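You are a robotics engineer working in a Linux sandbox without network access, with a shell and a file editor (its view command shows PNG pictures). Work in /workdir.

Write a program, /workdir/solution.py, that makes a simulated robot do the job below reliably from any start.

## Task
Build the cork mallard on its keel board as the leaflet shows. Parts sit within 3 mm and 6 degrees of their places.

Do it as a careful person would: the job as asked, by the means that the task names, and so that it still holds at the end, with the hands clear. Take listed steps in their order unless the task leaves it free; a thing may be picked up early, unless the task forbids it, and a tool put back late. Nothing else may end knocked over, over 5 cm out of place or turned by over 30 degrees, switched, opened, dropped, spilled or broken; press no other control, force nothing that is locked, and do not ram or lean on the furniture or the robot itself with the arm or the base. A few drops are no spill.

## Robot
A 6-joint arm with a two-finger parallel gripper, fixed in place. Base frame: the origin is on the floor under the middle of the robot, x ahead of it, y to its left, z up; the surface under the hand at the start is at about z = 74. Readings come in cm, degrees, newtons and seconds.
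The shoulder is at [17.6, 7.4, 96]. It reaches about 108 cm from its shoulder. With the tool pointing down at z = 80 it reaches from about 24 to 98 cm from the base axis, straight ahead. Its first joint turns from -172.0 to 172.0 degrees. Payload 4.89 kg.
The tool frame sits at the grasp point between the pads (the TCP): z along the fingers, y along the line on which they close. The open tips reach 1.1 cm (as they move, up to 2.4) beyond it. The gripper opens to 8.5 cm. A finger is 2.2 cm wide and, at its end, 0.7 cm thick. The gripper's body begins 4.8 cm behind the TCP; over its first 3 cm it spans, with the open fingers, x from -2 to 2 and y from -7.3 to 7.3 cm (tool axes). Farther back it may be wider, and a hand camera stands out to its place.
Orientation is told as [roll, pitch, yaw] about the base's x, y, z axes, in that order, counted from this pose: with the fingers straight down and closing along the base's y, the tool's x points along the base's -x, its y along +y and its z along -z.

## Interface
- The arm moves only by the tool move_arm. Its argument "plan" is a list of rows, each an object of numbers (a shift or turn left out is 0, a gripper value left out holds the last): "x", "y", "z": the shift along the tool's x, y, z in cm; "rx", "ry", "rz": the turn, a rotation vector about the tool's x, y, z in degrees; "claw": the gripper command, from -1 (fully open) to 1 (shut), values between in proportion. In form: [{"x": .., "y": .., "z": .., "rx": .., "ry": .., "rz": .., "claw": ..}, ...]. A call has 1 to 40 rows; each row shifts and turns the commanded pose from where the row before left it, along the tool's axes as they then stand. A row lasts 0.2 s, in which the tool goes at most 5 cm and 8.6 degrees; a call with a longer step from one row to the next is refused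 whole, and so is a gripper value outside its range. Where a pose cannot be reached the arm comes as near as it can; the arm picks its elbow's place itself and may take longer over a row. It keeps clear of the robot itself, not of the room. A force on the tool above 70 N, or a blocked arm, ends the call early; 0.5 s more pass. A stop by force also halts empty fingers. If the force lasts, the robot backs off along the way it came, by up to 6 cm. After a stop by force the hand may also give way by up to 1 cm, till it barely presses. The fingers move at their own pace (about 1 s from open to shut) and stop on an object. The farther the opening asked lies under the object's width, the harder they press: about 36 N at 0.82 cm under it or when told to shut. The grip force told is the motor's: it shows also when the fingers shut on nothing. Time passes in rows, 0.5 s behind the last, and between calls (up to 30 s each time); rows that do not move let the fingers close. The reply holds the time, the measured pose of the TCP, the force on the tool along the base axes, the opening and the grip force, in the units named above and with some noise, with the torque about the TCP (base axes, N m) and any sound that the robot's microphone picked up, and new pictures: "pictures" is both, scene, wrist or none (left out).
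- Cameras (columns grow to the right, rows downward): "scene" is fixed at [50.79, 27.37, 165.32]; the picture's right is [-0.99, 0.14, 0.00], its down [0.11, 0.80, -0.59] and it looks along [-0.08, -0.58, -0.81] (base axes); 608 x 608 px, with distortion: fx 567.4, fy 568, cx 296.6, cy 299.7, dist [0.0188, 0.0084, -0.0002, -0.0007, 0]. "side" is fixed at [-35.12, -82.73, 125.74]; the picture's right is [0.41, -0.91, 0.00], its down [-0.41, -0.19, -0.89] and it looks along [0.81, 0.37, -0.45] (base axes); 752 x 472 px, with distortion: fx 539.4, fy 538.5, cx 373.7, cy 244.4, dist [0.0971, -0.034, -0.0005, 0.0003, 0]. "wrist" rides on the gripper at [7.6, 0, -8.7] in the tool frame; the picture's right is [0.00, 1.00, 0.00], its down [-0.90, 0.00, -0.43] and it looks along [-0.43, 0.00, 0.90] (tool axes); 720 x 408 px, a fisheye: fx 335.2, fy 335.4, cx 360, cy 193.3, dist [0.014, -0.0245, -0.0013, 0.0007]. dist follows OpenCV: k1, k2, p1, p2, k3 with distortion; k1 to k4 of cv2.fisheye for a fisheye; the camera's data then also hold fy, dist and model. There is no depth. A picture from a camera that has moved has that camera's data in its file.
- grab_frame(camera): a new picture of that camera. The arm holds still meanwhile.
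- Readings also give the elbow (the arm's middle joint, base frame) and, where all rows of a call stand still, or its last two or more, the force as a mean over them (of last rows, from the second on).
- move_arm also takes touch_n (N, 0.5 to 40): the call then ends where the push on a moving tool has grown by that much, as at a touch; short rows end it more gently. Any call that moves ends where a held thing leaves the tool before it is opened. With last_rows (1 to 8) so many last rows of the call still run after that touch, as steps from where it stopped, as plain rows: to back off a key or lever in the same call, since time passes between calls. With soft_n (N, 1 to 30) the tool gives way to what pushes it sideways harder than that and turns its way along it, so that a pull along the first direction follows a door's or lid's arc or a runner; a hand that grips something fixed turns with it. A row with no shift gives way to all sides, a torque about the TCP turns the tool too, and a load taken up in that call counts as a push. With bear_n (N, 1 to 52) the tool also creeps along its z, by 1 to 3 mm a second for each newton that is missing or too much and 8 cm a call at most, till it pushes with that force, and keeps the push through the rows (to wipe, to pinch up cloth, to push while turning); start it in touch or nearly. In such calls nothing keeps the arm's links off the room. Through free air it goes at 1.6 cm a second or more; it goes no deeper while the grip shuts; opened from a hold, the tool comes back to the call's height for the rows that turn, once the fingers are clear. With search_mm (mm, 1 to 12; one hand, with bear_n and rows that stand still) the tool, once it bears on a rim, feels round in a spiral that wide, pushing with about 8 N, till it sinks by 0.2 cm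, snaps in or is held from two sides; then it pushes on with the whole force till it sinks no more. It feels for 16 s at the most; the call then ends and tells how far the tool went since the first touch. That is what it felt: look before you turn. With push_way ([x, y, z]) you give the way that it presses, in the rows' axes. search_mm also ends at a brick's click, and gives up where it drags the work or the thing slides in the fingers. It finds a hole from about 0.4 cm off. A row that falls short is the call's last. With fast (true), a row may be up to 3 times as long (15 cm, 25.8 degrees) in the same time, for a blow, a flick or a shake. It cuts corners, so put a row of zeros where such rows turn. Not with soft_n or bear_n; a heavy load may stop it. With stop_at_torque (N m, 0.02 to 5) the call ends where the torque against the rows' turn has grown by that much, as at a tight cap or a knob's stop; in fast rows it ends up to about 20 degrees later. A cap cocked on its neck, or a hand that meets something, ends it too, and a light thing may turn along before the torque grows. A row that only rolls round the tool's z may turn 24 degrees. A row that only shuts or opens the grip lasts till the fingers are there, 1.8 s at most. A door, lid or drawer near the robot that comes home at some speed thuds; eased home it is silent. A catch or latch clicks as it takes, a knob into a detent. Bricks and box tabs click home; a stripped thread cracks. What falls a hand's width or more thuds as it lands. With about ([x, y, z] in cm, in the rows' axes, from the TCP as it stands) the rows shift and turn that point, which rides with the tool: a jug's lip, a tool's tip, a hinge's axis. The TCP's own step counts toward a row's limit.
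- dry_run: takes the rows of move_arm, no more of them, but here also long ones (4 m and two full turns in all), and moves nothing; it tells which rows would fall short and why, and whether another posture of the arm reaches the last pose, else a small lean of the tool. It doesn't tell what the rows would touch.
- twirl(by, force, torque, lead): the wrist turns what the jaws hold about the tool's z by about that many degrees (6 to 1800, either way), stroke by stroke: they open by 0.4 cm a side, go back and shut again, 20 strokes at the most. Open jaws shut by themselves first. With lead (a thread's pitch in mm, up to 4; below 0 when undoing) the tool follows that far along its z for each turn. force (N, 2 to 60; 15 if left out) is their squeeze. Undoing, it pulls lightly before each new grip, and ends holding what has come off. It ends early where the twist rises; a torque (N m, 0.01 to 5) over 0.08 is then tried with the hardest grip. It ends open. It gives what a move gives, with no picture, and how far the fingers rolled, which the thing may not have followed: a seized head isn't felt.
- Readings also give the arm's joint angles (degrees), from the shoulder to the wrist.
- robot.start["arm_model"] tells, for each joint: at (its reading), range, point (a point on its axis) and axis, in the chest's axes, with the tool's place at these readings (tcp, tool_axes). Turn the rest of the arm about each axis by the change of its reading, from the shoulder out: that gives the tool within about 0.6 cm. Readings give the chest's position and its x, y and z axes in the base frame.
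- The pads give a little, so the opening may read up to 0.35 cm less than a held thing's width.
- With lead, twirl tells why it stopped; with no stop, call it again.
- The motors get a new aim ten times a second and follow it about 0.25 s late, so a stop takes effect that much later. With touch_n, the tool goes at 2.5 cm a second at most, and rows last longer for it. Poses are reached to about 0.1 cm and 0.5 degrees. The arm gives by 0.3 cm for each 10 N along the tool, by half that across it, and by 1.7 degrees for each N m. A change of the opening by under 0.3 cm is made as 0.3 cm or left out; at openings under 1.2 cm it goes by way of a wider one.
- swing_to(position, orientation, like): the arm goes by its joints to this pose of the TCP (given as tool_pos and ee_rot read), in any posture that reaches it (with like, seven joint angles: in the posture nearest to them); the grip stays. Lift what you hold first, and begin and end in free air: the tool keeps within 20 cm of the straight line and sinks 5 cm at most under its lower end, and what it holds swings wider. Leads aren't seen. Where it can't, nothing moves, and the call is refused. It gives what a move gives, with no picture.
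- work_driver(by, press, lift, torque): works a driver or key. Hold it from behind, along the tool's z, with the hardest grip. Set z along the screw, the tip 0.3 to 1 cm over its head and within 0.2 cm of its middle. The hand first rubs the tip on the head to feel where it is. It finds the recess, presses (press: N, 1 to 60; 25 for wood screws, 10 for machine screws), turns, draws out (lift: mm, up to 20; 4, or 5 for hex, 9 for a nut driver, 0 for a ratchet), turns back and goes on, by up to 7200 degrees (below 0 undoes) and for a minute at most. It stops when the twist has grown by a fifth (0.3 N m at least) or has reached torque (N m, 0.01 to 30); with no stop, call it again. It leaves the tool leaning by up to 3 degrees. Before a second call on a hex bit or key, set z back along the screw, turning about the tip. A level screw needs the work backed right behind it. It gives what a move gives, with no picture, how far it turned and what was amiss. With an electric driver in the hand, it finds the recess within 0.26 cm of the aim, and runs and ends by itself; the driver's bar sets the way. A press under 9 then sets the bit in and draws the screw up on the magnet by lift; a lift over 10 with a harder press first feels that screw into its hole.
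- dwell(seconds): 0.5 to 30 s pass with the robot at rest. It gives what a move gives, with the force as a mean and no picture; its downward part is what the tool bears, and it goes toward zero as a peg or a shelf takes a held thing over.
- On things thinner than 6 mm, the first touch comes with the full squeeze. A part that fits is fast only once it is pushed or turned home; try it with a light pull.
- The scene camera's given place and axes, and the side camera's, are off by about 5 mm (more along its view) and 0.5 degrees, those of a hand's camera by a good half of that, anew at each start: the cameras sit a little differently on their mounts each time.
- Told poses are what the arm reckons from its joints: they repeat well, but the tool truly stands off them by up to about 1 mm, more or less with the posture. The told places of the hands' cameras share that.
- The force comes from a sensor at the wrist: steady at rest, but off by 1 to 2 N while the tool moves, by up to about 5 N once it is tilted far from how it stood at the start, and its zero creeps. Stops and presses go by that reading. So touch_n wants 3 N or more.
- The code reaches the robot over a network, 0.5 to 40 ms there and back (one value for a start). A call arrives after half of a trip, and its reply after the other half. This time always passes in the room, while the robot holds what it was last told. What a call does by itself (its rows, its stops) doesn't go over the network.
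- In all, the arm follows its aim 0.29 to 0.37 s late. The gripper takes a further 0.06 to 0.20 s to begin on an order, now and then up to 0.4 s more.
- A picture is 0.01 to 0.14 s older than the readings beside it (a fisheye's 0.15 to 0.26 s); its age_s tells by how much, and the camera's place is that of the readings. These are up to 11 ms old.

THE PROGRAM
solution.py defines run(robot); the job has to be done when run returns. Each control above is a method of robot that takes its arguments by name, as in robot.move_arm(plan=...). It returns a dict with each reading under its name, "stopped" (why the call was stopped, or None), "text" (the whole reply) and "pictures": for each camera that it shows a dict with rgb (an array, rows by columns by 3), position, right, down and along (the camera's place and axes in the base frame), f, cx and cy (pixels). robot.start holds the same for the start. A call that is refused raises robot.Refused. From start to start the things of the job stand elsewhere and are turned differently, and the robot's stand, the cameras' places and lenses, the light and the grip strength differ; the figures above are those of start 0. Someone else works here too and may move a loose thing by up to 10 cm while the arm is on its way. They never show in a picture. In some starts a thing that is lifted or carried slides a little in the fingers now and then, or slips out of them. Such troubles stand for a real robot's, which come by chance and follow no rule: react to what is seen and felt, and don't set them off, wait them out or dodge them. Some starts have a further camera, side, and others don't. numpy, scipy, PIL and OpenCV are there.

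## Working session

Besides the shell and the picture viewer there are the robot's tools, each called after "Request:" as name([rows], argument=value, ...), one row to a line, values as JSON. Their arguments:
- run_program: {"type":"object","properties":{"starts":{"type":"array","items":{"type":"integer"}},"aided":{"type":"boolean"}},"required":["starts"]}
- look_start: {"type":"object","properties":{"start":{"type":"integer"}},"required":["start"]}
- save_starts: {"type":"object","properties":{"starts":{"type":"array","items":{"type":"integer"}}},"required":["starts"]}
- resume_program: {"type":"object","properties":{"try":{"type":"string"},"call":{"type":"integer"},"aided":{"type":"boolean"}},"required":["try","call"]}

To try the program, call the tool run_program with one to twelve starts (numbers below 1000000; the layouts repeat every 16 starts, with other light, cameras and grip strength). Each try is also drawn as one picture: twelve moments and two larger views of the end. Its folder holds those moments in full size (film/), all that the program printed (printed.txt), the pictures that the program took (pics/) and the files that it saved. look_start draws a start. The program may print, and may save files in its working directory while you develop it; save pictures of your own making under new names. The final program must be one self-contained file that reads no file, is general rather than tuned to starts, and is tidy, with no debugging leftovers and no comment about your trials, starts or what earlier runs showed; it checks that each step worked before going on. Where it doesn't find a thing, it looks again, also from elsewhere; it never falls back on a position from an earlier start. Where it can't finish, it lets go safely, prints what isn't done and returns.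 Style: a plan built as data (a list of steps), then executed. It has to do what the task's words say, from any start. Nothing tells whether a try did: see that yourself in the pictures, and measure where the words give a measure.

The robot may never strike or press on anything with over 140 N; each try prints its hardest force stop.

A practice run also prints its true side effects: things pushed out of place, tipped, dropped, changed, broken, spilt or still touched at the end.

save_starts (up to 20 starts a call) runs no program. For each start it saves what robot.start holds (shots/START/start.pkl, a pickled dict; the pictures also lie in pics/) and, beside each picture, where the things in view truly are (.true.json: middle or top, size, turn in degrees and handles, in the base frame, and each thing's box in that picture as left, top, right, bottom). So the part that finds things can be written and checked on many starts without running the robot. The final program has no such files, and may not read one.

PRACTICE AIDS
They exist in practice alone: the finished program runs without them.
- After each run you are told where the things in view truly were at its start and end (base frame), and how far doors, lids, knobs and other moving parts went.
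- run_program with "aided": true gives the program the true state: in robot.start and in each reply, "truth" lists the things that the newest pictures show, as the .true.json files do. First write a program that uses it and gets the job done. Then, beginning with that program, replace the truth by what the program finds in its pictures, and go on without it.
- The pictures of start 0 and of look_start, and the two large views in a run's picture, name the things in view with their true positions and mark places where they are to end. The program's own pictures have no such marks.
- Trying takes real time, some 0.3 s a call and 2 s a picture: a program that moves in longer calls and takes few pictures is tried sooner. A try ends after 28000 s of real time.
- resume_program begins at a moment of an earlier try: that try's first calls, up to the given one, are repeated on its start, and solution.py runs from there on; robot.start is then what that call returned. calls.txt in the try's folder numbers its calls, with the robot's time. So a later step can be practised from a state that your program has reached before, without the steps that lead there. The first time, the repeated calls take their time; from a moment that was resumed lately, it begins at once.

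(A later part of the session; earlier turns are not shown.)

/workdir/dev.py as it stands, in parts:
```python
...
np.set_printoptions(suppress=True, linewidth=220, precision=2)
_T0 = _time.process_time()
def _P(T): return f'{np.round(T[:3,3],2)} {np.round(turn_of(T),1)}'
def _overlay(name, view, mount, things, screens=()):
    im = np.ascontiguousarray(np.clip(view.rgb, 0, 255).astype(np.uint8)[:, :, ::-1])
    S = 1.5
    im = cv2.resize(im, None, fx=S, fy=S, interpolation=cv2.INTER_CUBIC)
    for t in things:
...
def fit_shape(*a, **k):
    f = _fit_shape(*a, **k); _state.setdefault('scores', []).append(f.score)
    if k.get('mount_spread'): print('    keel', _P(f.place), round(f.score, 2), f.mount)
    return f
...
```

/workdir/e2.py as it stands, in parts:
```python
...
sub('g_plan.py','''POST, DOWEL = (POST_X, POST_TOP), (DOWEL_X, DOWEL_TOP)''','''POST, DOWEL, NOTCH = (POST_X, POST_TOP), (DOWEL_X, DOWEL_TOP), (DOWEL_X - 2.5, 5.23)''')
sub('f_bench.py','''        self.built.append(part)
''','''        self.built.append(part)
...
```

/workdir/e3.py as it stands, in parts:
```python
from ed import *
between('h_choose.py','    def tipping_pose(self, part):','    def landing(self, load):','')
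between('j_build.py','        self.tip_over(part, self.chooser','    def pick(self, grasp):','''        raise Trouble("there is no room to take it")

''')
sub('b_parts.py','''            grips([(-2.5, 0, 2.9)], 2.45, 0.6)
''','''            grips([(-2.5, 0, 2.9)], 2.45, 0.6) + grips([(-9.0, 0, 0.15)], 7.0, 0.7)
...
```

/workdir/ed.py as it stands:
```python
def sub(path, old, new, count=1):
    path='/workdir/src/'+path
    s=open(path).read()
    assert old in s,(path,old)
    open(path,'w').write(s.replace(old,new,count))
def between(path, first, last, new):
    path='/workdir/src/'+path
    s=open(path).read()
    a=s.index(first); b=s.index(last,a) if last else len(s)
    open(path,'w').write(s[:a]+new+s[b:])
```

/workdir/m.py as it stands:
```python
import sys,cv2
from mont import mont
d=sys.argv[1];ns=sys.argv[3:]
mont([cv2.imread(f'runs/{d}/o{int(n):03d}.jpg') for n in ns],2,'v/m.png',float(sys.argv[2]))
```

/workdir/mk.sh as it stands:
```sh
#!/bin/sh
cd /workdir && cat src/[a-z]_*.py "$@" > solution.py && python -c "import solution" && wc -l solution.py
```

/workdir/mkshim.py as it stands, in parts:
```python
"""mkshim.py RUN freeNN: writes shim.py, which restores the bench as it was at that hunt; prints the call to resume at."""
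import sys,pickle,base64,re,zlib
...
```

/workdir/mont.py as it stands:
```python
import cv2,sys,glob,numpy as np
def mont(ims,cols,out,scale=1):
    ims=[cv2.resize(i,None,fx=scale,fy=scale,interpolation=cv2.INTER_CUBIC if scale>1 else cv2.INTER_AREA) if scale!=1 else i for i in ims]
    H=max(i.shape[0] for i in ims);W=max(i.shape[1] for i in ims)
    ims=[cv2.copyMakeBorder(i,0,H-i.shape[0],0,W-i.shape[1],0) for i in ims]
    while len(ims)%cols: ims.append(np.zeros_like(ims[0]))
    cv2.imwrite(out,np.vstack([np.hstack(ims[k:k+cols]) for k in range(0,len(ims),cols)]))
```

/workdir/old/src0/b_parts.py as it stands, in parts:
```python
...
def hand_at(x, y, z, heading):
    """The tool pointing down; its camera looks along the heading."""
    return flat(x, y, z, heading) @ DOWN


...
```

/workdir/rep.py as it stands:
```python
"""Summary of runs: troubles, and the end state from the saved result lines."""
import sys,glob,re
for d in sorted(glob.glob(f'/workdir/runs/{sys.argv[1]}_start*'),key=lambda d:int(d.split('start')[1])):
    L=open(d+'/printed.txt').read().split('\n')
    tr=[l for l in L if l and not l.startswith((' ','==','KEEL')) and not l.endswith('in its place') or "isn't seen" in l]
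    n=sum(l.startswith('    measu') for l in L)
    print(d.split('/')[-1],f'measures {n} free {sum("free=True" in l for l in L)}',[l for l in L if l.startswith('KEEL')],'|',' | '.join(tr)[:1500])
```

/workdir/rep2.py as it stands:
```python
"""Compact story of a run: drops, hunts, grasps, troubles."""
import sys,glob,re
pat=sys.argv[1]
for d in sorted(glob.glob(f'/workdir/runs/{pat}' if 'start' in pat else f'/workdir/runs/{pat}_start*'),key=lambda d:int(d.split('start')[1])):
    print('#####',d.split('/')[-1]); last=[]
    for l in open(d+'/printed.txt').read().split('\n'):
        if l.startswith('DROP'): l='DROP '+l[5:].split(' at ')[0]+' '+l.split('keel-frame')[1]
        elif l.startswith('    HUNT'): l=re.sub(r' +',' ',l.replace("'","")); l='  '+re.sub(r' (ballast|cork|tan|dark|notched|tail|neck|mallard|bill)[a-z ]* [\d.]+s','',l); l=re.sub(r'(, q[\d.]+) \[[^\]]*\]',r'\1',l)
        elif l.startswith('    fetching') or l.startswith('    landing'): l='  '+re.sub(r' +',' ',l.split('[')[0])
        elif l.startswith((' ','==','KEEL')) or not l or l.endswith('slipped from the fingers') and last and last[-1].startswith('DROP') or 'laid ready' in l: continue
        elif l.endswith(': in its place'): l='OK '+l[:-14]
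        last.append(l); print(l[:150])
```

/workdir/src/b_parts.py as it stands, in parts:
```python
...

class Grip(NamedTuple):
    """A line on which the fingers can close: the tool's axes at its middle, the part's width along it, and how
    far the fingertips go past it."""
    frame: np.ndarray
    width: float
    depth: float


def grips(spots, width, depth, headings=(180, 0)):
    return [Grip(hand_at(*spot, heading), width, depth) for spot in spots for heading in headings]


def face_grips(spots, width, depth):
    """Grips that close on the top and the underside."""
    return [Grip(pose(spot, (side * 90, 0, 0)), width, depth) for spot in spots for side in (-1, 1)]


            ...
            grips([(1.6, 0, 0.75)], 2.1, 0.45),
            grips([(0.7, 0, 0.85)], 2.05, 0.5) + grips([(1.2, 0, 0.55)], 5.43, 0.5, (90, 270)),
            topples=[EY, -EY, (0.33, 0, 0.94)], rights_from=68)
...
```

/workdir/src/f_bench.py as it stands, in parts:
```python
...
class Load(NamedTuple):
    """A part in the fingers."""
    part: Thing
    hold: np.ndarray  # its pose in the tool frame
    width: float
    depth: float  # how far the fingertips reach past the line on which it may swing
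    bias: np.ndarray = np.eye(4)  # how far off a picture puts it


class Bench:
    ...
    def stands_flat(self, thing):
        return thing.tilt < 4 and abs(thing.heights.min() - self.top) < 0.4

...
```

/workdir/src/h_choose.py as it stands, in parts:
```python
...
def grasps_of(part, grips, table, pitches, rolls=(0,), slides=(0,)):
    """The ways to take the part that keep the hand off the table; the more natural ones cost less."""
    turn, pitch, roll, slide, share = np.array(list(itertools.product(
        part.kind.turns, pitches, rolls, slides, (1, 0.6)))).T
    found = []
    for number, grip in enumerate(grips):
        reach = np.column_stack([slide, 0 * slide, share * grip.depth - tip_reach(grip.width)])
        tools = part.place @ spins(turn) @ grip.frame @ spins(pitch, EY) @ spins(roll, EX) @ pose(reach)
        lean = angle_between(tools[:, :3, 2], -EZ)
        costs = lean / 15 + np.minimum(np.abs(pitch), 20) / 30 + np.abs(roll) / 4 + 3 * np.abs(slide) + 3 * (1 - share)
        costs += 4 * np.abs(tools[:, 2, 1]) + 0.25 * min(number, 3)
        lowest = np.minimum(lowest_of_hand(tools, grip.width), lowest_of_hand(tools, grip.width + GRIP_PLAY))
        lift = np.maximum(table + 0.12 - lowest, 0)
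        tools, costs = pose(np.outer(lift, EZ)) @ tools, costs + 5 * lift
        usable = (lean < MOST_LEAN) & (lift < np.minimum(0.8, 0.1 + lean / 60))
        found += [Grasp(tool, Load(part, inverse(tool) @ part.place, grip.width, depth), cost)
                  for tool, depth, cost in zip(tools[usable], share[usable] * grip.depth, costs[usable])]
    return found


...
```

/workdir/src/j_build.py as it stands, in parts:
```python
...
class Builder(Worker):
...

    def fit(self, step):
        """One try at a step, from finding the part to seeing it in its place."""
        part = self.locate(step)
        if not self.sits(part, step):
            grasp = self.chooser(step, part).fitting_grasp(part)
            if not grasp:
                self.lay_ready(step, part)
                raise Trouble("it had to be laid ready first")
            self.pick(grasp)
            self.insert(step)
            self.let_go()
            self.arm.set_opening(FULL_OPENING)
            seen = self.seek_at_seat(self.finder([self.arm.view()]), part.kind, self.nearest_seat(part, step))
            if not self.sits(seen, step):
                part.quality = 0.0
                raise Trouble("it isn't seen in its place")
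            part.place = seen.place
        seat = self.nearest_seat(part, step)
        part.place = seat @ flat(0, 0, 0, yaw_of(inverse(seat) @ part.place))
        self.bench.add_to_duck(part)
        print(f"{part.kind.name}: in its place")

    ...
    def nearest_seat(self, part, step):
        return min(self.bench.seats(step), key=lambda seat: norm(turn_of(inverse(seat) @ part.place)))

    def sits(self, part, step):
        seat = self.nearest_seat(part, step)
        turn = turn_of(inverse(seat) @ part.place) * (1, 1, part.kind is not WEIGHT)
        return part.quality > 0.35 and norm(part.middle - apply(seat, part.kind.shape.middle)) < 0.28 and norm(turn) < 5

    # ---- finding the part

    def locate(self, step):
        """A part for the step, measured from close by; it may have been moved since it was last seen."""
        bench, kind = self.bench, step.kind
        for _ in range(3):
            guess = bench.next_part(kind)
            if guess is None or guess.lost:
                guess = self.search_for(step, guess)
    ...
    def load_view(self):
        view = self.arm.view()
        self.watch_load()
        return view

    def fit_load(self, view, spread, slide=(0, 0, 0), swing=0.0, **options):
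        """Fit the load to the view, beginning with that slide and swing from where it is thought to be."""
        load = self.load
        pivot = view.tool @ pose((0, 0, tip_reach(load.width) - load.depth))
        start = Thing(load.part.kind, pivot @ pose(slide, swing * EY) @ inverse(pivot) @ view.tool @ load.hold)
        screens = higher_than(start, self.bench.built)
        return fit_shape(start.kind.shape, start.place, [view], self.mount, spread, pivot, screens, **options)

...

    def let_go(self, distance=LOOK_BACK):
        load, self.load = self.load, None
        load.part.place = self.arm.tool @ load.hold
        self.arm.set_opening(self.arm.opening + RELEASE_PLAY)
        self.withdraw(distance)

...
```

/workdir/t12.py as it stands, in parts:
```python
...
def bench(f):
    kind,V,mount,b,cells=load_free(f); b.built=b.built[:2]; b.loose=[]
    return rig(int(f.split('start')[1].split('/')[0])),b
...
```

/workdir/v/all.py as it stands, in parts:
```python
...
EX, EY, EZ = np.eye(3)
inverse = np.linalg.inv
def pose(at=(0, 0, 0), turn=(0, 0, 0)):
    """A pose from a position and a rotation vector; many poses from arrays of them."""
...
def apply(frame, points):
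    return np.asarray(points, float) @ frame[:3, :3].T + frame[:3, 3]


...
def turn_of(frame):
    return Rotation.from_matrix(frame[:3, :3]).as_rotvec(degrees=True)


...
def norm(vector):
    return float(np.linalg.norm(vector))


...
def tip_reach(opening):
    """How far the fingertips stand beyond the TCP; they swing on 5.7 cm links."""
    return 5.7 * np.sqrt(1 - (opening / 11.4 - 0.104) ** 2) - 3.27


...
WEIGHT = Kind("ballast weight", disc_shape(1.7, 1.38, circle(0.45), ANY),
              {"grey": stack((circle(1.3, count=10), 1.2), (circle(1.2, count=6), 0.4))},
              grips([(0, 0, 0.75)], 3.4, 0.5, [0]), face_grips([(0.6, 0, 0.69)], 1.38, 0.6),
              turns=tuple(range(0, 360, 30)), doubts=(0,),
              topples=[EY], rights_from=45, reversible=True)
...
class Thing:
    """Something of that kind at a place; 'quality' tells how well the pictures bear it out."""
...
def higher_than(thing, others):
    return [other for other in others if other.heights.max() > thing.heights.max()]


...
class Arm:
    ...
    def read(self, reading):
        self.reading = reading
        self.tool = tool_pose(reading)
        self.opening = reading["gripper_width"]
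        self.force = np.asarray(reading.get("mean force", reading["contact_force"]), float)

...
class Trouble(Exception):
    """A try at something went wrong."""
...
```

```bash
cd /workdir && cat > p1.py <<'EOF'
from ed import *
between('b_parts.py','class Grip(NamedTuple):','def face_grips(','''class Grip(NamedTuple):
    """A line on which the fingers can close: the tool's axes at its middle, the part's width along it, how far
    the fingertips go past it, and how far they stay above the table."""
    frame: np.ndarray
    width: float
    depth: float
    clearance: float = 0.12


def grips(spots, width, depth, headings=(180, 0), **options):
    return [Grip(hand_at(*spot, heading), width, depth, **options) for spot in spots for heading in headings]


''')
sub('b_parts.py','grips([(1.2, 0, 0.55)], 5.43, 0.5, (90, 270))','grips([(1.2, 0, 0.3)], 5.43, 0.38, (90, 270), clearance=-0.08)')
sub('h_choose.py','table + 0.12 - lowest','table + grip.clearance - lowest')
EOF
python p1.py; awk '/^== neck/{f=1} /^== mallard/{f=0} f' runs/017_start14/printed.txt | cut -c1-200 | grep -v "^      m" | head -60; grep "keel \[" runs/017_start14/printed.txt
```

```text
== neck collar cpu 43
    fitting_grasp 0.1s cost0.00 lean0 [ 44.95 -37.37  76.35] grip [0.   0.   2.46] [  0.  -0. 180.]
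    search neck collar views=1 0.2s ['q0.85 [ 44.9  -37.41  74.35] yaw5 tilt0', 'q0.11 [ 36.93 -31.41  74.35] yaw-178 tilt0'] [94]
    refine neck collar q0.86 colour0.88 mid[-16.93 -15.87 -10.25] [-16.93 -15.87 -10.25] [  0.    0.  -39.5] o95
    fitting_grasp 0.1s cost0.00 lean0 [ 44.9  -37.41  76.35] grip [ 0.   -0.    2.46] [  0.  -0. 180.]
    gauge s0.96/0.96 change [ 0.02  0.06 -0.  ] [-0.  -0.  -0.4] bias [-0.01 -0.   -0.02] [-0.   0.2  0. ] o96
    measu s0.65/0.65 change [-0.01 -0.04 -0.04] [ 0.1 -0.   0. ] seat [-0.   -0.03  3.84] [-0.1  0.2 -0.1] o97
    measu s0.66/0.66 change [0.01 0.03 0.01] [ 0.  0. -0.] seat [0.03 0.   2.42] [-0.1 -0.  -0.1] o98
    measu s0.66/0.66 change [ 0.   -0.   -0.03] [ 0.   0.2 -0. ] seat [0.03 0.   2.42] [ 0.  -0.2 -0. ] o99
    measu s0.66/0.66 change [ 0.01 -0.02  0.03] [-0.   0.2  0. ] seat [-0.18  0.06  2.51] [ 0.1  0.1 -0.1] o100
    measu s0.66/0.66 change [-0.03 -0.   -0.  ] [-0.   0.4  0. ] seat [-0.05  0.16  2.51] [ 0.  -0.4 -0.1] o101
    measu s0.65/0.65 change [ 0.02 -0.03 -0.01] [ 0. -0.  0.] seat [-0.02 -0.18  2.5 ] [-0.4  0.2 -0.1] o102
    measu s0.66/0.66 change [0.   0.03 0.04] [ 0. -0.  0.] seat [ 0.13 -0.02  2.48] [ 0.1  0.1 -0.1] o103
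    measu s0.65/0.65 change [-0.   -0.01 -0.03] [0.  0.4 0. ] seat [-0.2  0.2  2.5] [ 0.2 -0.3 -0.1] o104
    measu s0.65/0.65 change [ 0.02  0.02 -0.01] [ 0.  -0.4  0. ] seat [ 0.22 -0.23  2.5 ] [ 0.3  0.6 -0.2] o105
    measu s0.66/0.66 change [-0.04 -0.01 -0.04] [ 0. -0.  0.] seat [-0.19 -0.2   2.55] [-0.2 -0.1 -0.2] o106
    measu s0.64/0.64 change [ 0.01 -0.    0.02] [-0.  0.  0.] seat [0.14 0.22 2.51] [-0.1  0.3 -0.2] o107
neck collar: it doesn't go onto its pin
    landing 0.4s cost0.61 lean1 [ 30.92 -65.02  76.28] 
    refine cork back q0.66 colour0.81 mid[0.01 0.01 0.  ] [0.01 0.01 0.  ] [0.  0.  0.1] o108
== neck collar cpu 46
    fitting_grasp 0.1s cost0.01 lean0 [ 30.97 -64.97  76.4 ] grip [-0.    0.    2.46] [ -0.  -0. -90.]
    search neck collar views=1 0.1s ['q0.86 [ 30.97 -64.97  74.35] yaw50 tilt0'] [109]
    refine neck collar q0.86 colour0.88 mid[ 12.37  -6.1  -10.25] [ 12.37  -6.1  -10.25] [0.  0.  5.2] o110
    fitting_grasp 0.1s cost0.00 lean0 [ 30.97 -64.97  76.35] grip [0.   0.   2.46] [ -0.  -0. -90.]
    gauge s0.94/0.95 change [-0.04 -0.04  0.  ] [-0.  -0.  -0.5] bias [ 0.   -0.02 -0.03] [-0.1 -0.   0. ] o111
    measu s0.94/0.94 change [ 0.02  0.06 -0.01] [-0.   0.1  0. ] seat [0.07 0.05 3.86] [ 0.1 -0.1 -0.3] o112
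    measu s0.95/0.95 change [-0.01 -0.01  0.01] [ 0. -0. -0.] seat [-0.05 -0.03  1.95] [ 0.1 -0.1  0.2] o113
    measu s0.88/0.88 change [-0.   -0.03 -0.01] [ 0.1  0.1 -0.1] seat [-0.06 -0.03  0.06] [ 0.2 -0.1  0.2] o114
    refine neck collar q0.80 colour0.77 mid[-0.02 -0.07  0.  ] [-0.02 -0.07  0.  ] [0. 0. 0.] o115
    refine neck collar q0.71 colour0.77 mid[-0.02 -0.04  0.07] [-0.02 -0.04  0.07] [-0.1 -0.2  0.2] o116
neck collar: in its place
    keel [ 49.73 -54.97  78.23] [  -0.    -0.  -135.1] 0.95 [-0.06  0.1  -0.01 -0.12  0.02  0.14]
    keel [ 49.73 -54.97  78.09] [  -0.    -0.  -135.3] 0.95 [-0.09  0.06  0.11 -0.07  0.04  0.3 ]
```

```bash
cd /workdir && python m.py 017_start14 0.75 96 97 98 112 && awk '/^== neck/{f=1} /^== mallard/{f=0} f' runs/017_start14/printed.txt | cut -c1-200 | sed -n 5,20p;  awk '/^== neck/{f=1} /^== mallard/{f=0} f' runs/017_start35/printed.txt | cut -c1-200 | grep -v "^      m" | head -12
```

```text
    refine neck collar q0.86 colour0.88 mid[-16.93 -15.87 -10.25] [-16.93 -15.87 -10.25] [  0.    0.  -39.5] o95
    fitting_grasp 0.1s cost0.00 lean0 [ 44.9  -37.41  76.35] grip [ 0.   -0.    2.46] [  0.  -0. 180.]
      m  2 t502 [44.88, -37.27, 82.34] [-0.2, 0.0, 5.1] d[-0.07  0.1  -0.01] [-0.2 -0.   0.2] F[-1.08 -0.47  0.01] w5.53   
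      m  2 t503 [44.81, -37.33, 80.38] [-0.2, 0.0, 5.1] d[-0.09  0.08  0.03] [-0.2 -0.  -0.2] F[-1.2  0.3  0.1] w5.53   
      m  9 t505 [44.92, -37.34, 76.32] [-0.2, 0.0, 5.1] d[ 0.02  0.07 -0.03] [-0.2 -0.  -0.2] F[-1.7 -0.8  0. ] w5.53 {'touch_n': 6}  
      m  2 t507 [44.84, -37.37, 76.34] [-0.1, 0.0, 5.5] d[-0.06  0.04 -0.01] [-0.1 -0.   0.2] F[-1.39 -0.25  0.  ] w3.88   
    gauge s0.96/0.96 change [ 0.02  0.06 -0.  ] [-0.  -0.  -0.4] bias [-0.01 -0.   -0.02] [-0.   0.2  0. ] o96
      m 18 t512 [43.97, -60.61, 90.38] [0.1, -0.2, 44.5] d[-0.06  0.02 -0.01] [ 0.3 -0.  -0.1] F[-1.6  0.  -0.1] w3.85   
    measu s0.65/0.65 change [-0.01 -0.04 -0.04] [ 0.1 -0.   0. ] seat [-0.   -0.03  3.84] [-0.1  0.2 -0.1] o97
      m  4 t515 [43.97, -60.62, 89.56] [0.1, -0.2, 44.5] d[-0.06  0.01  0.01] [ 0.3 -0.  -0.1] F[-1.4 -0.7  0.2] w3.85 {'touch_n': 6}  
      m  9 t517 [44.01, -60.65, 88.98] [0.1, 0.0, 44.5] d[-0.02 -0.02  0.5 ] [ 0.1  0.1 -0.1] F[-1.7  0.   0.4] w3.85 {'touch_n': 5} stopped in row 8: the force on the tool changed by as much a 
    measu s0.66/0.66 change [0.01 0.03 0.01] [ 0.  0. -0.] seat [0.03 0.   2.42] [-0.1 -0.  -0.1] o98
      m  3 t519 [44.0, -60.63, 89.5] [0.1, 0.0, 44.5] d[-0.03  0.   -0.06] [ 0.1  0.1 -0.1] F[-1.2 -0.2 -0.4] w3.85 {'touch_n': 6}  
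      m  8 t522 [44.01, -60.64, 88.95] [0.0, 0.0, 44.5] d[-0.02 -0.01  0.38] [ 0.1  0.1 -0.1] F[-1.6 -0.3  0.1] w3.85 {'touch_n': 5} stopped in row 8: the force on the tool changed by as much a 
    measu s0.66/0.66 change [ 0.   -0.   -0.03] [ 0.   0.2 -0. ] seat [0.03 0.   2.42] [ 0.  -0.2 -0. ] o99
      m  3 t524 [44.0, -60.62, 89.59] [0.1, 0.0, 44.5] d[-0.03  0.01  0.06] [ 0.1  0.1 -0.1] F[-1.3  0.2 -0.5] w3.85 {'touch_n': 6}  
== neck collar cpu 21
    fitting_grasp 0.1s cost0.00 lean0 [ 75.13 -46.65  76.45] grip [-0.   -0.    2.46] [ 0. -0. 90.]
    search neck collar views=1 0.1s ['q0.85 [ 75.2  -46.54  74.45] yaw18 tilt0'] [68]
    refine neck collar q0.85 colour0.88 mid[ 17.19 -12.05 -10.25] [ 17.19 -12.05 -10.25] [  0.    0.  -27.3] o69
    fitting_grasp 0.1s cost0.00 lean0 [ 75.2  -46.54  76.45] grip [-0.   -0.    2.46] [ 0. -0. 90.]
    gauge s0.95/0.96 change [0.   0.09 0.  ] [ 0.  -0.   1.6] bias [-0.    0.04 -0.05] [0.2 0.1 0. ] o70
    measu s0.62/0.62 change [ 0.02 -0.01 -0.04] [ 0.1  0.2 -0. ] seat [-0.06 -0.04  3.86] [-0.5 -0.1  0.2] o71
    measu s0.63/0.63 change [0.01 0.01 0.01] [0.  0.3 0. ] seat [-0.01 -0.04  2.49] [-0.8 -0.1  0.2] o72
    measu s0.63/0.63 change [-0.01 -0.01 -0.  ] [ 0.   0.2 -0. ] seat [-0.02 -0.05  2.49] [-1.  -0.2  0.2] o73
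    measu s0.65/0.65 change [ 0.02 -0.   -0.  ] [ 0.   0.7 -0. ] seat [-0.1   0.01  2.54] [-1.   0.2 -0.2] o74
    measu s0.65/0.65 change [-0.05 -0.    0.  ] [0.2 6.5 0. ] seat [0.02 0.21 2.55] [-6.6 -0.5 -0.2] o75
neck collar: it has slid too far in the fingers
```

View /workdir/v/m.png

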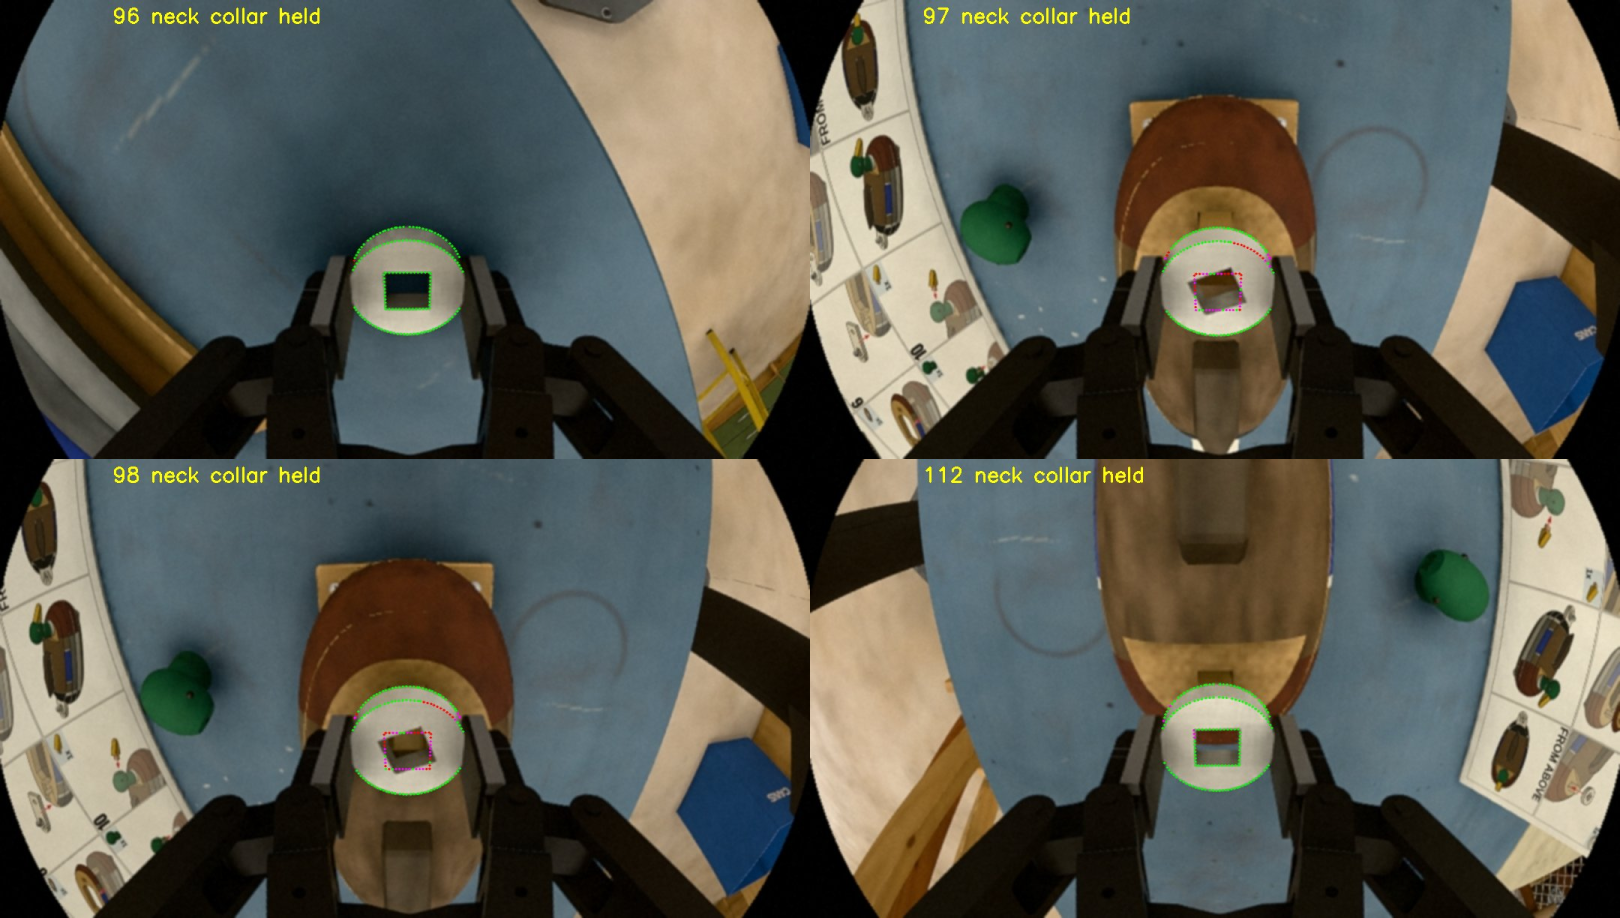

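```bash
cd /workdir && cat > t13.py <<'EOF'
import glob,re,collections,sys
import numpy as np
R=collections.defaultdict(list)
for f in sorted(glob.glob(f'runs/{sys.argv[1]}_start*/printed.txt')):
    k=None
    for l in open(f):
        if l.startswith('== '): k=l[3:].split(' cpu')[0]
        m=re.match(r'    gauge s([\d.]+)/([\d.]+)',l)
        if m: g=float(m[2]); first=True
        m=re.match(r'    measu s([\d.]+)/([\d.]+) change (\[.*?\]) (\[.*?\])',l)
        if m:
            s=float(m[1]); ch=np.array(m[3][1:-1].split(),float); tn=np.array(m[4][1:-1].split(),float)
            R[k].append((s,s/g))
            if s/g<0.75 and first or abs(ch).max()>0.25 or abs(tn).max()>3: print(f.split('/')[1],k,g,l.strip()[:150])
            first=False
for k,v in R.items():
    v=np.array(v); print(k,len(v),np.percentile(v[:,0],[0,10,50]).round(2),np.percentile(v[:,1],[0,10,50]).round(2))
EOF
python t13.py 017
```

```text
017_start11 ballast weight 0.86 measu s0.63/0.63 change [-0.01  0.03 -0.01] [ 0.  -0.4 -0. ] seat [-0.07 -0.01  3.06] [0.1 0.3 0.1] o14
017_start12 cork back 0.97 measu s0.65/0.65 change [-0.21  0.02 -0.05] [ 0.3 -0.9  0. ] seat [-0.2  -0.12  4.74] [ 0.5  0.7 -0. ] o57
017_start12 cork back 0.97 measu s0.95/0.95 change [-0.34 -0.01  0.04] [-0.   2.4 -0.2] seat [-0.12  0.02  2.91] [ 0.3 -2.4  0.2] o58
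017_start14 tan cork ring 0.97 measu s0.43/0.89 change [ 0.02 -0.03 -0.01] [ 4.5 -0.1  0.4] seat [-0.01  0.14  9.59] [ 4.8  0.4 -0.1] o22
017_start14 neck collar 0.96 measu s0.65/0.65 change [-0.01 -0.04 -0.04] [ 0.1 -0.   0. ] seat [-0.   -0.03  3.84] [-0.1  0.2 -0.1] o97
017_start32 ballast weight 0.82 measu s0.09/0.76 change [0.03 0.03 0.64] [-0.1 -0.  -0. ] seat [-0.02 -0.    2.36] [-0.  -0.4 -0.1] o6
017_start32 ballast weight 0.85 measu s0.82/0.82 change [-0.   -0.02  0.41] [ 0.  -0.1 -0. ] seat [0.   0.02 2.68] [-0.2 -0.3 -0.1] o21
017_start33 cork back 0.96 measu s0.56/0.96 change [-0.75  0.03  0.09] [-0.2  1.9 -0.1] seat [-0.67 -0.    4.51] [-0.2 -2.1  0.1] o66
017_start34 notched cork ring 0.91 measu s0.91/0.91 change [-0.02 -0.06  0.28] [-2.8 -0.3  0. ] seat [ 0.02 -0.04  6.26] [-2.8  0.2  0.3] o47
017_start35 ballast weight 0.93 measu s0.67/0.67 change [-0.01  0.   -0.02] [-0.  -0.2  0. ] seat [-0.05  0.01  3.04] [-0.   0.2  0. ] o14
017_start35 neck collar 0.96 measu s0.62/0.62 change [ 0.02 -0.01 -0.04] [ 0.1  0.2 -0. ] seat [-0.06 -0.04  3.86] [-0.5 -0.1  0.2] o71
017_start35 neck collar 0.96 measu s0.65/0.65 change [-0.05 -0.    0.  ] [0.2 6.5 0. ] seat [0.02 0.21 2.55] [-6.6 -0.5 -0.2] o75
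017_start37 tan cork ring 0.97 measu s0.91/0.91 change [ 0.09 -0.05  0.03] [1.3 3.6 0.4] seat [0.11 0.03 7.97] [ 1.  -3.6 -0.2] o30
ballast weight 73 [0.09 0.68 0.76] [0.11 0.76 0.87]
tan cork ring 49 [0.43 0.89 0.92] [0.44 0.92 0.95]
dark cork ring 48 [0.68 0.72 0.76] [0.73 0.76 0.81]
notched cork ring 50 [0.78 0.87 0.91] [0.88 0.94 0.99]
tail board 60 [0.78 0.79 0.93] [0.81 0.83 0.99]
cork back 53 [0.56 0.65 0.94] [0.58 0.67 0.97]
neck collar 57 [0.62 0.65 0.83] [0.65 0.68 0.88]
mallard head 44 [0.58 0.65 0.71] [0.82 0.92 0.99]
bill 42 [0.67 0.73 0.82] [0.79 0.85 0.94]
```

```bash
cd /workdir && cat > p1.py <<'EOF'
from ed import *
sub('f_bench.py','''    bias: np.ndarray = np.eye(4)  # how far off a picture puts it
''','''    bias: np.ndarray = np.eye(4)  # how far off a picture puts it
    score: float = 0.75  # how well a picture fitted it when it was gripped
''')
between('j_build.py','    def fit_load(','    def let_go(','''    def fit_load(self, view, spread, slide=(0, 0, 0), turn=(0, 0, 0)):
        """Fit the load to the view, beginning with that slide and turn from where it is thought to be."""
        load = self.load
        pivot = view.tool @ pose((0, 0, tip_reach(load.width) - load.depth))
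        start = Thing(load.part.kind, pivot @ pose(slide, turn) @ inverse(pivot) @ view.tool @ load.hold)
        screens = higher_than(start, self.bench.built)
        return fit_shape(start.kind.shape, start.place, [view], self.mount, spread, pivot, screens)

    def gauge_load(self):
        """Measure the load as it was gripped. If it stands on the table its tilt is known, and that shows by how
        much later pictures of it will be off."""
        part, view = self.load.part, self.load_view()
        if self.bench.stands_flat(part):
            fit = fit_shape(part.kind.shape, part.place, [view], self.mount, (0.2, 0.2, 0, 0, 0, 3), pose(view.tool[:3, 3]))
            if fit.score > 0.5:
                self.load = self.load._replace(hold=inverse(view.tool) @ fit.place)
                free = self.fit_load(view, self.SLIDING)
                self.load = self.load._replace(bias=inverse(fit.place) @ free.place, score=free.score)
                return
        self.measure_load(view, (0.3, 0.3, 0.3, 4, 4, 4))

    def measure_load(self, view=None, spread=SLIDING):
        """See whether and how the load has slid, swung or rolled in the fingers."""
        view = view or self.load_view()
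        fit = self.fit_load(view, spread)
        if fit.score < 0.8 * self.load.score:
            others = [self.fit_load(view, spread, slide, swing * EY)
                      for slide in 0.4 * np.array([0 * EX, EZ, EX, -EX]) for swing in (0, -5, 5, -11, 11)]
            others += [self.fit_load(view, (*spread[:5], 6), turn=roll * EZ) for roll in range(-45, 45, 15)]
            fit = max([fit] + [other for other in others if other.score > fit.score + 0.08], key=lambda one: one.score)
        if fit.score < 0.35:
            raise Trouble("it can't be made out in the fingers")
        self.load = self.load._replace(hold=inverse(view.tool) @ fit.place @ inverse(self.load.bias))

''')
between('j_build.py','    def sits(self, part, step):','    # ---- finding the part','''    def sits(self, part, step):
        """Whether the part is seen at its seat; it can't truly lie deeper than that, though it may seem to."""
        off = inverse(self.nearest_seat(part, step)) @ part.place
        miss = apply(off, part.kind.shape.middle) - part.kind.shape.middle
        miss -= np.clip(miss @ step.way, 0, 0.2) * step.way
        return part.quality > 0.35 and norm(miss) < 0.28 and norm(turn_of(off) * (1, 1, part.kind is not WEIGHT)) < 5

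''')
EOF
python p1.py; sed -i "s/^def fit(self, step):/def _ahead(self, step):\n    _state['step'] = step\n    return _plan_ahead(self, step)\n_plan_ahead = Builder.plan_ahead; Builder.plan_ahead = _ahead\ndef fit(self, step):/" dev.py; ./mk.sh dev.py
```

```text
2205 solution.py
```

```bash
cd /workdir && python - <<'EOF'
s=open('dev.py').read()
s=s.replace("_T0 = _time.process_time()\n","""_T0 = _time.process_time()
import builtins as _builtins
def print(*a):
    with open('log.txt', 'a') as f: _builtins.print(*a, file=f)
    if str(a[0]).startswith(('Not fitted', 'The mallard')): _builtins.print(*a)
""",1)
open('dev.py','w').write(s)
for f in ('rep2.py','rep.py','mkshim.py','t13.py'):
    s=open(f).read().replace('printed.txt','log.txt'); open(f,'w').write(s)
EOF
for d in runs/0*_start*; do cp $d/printed.txt $d/log.txt 2>/dev/null; done; ./mk.sh dev.py; rm -f log.txt
```

```text
2209 solution.py
```

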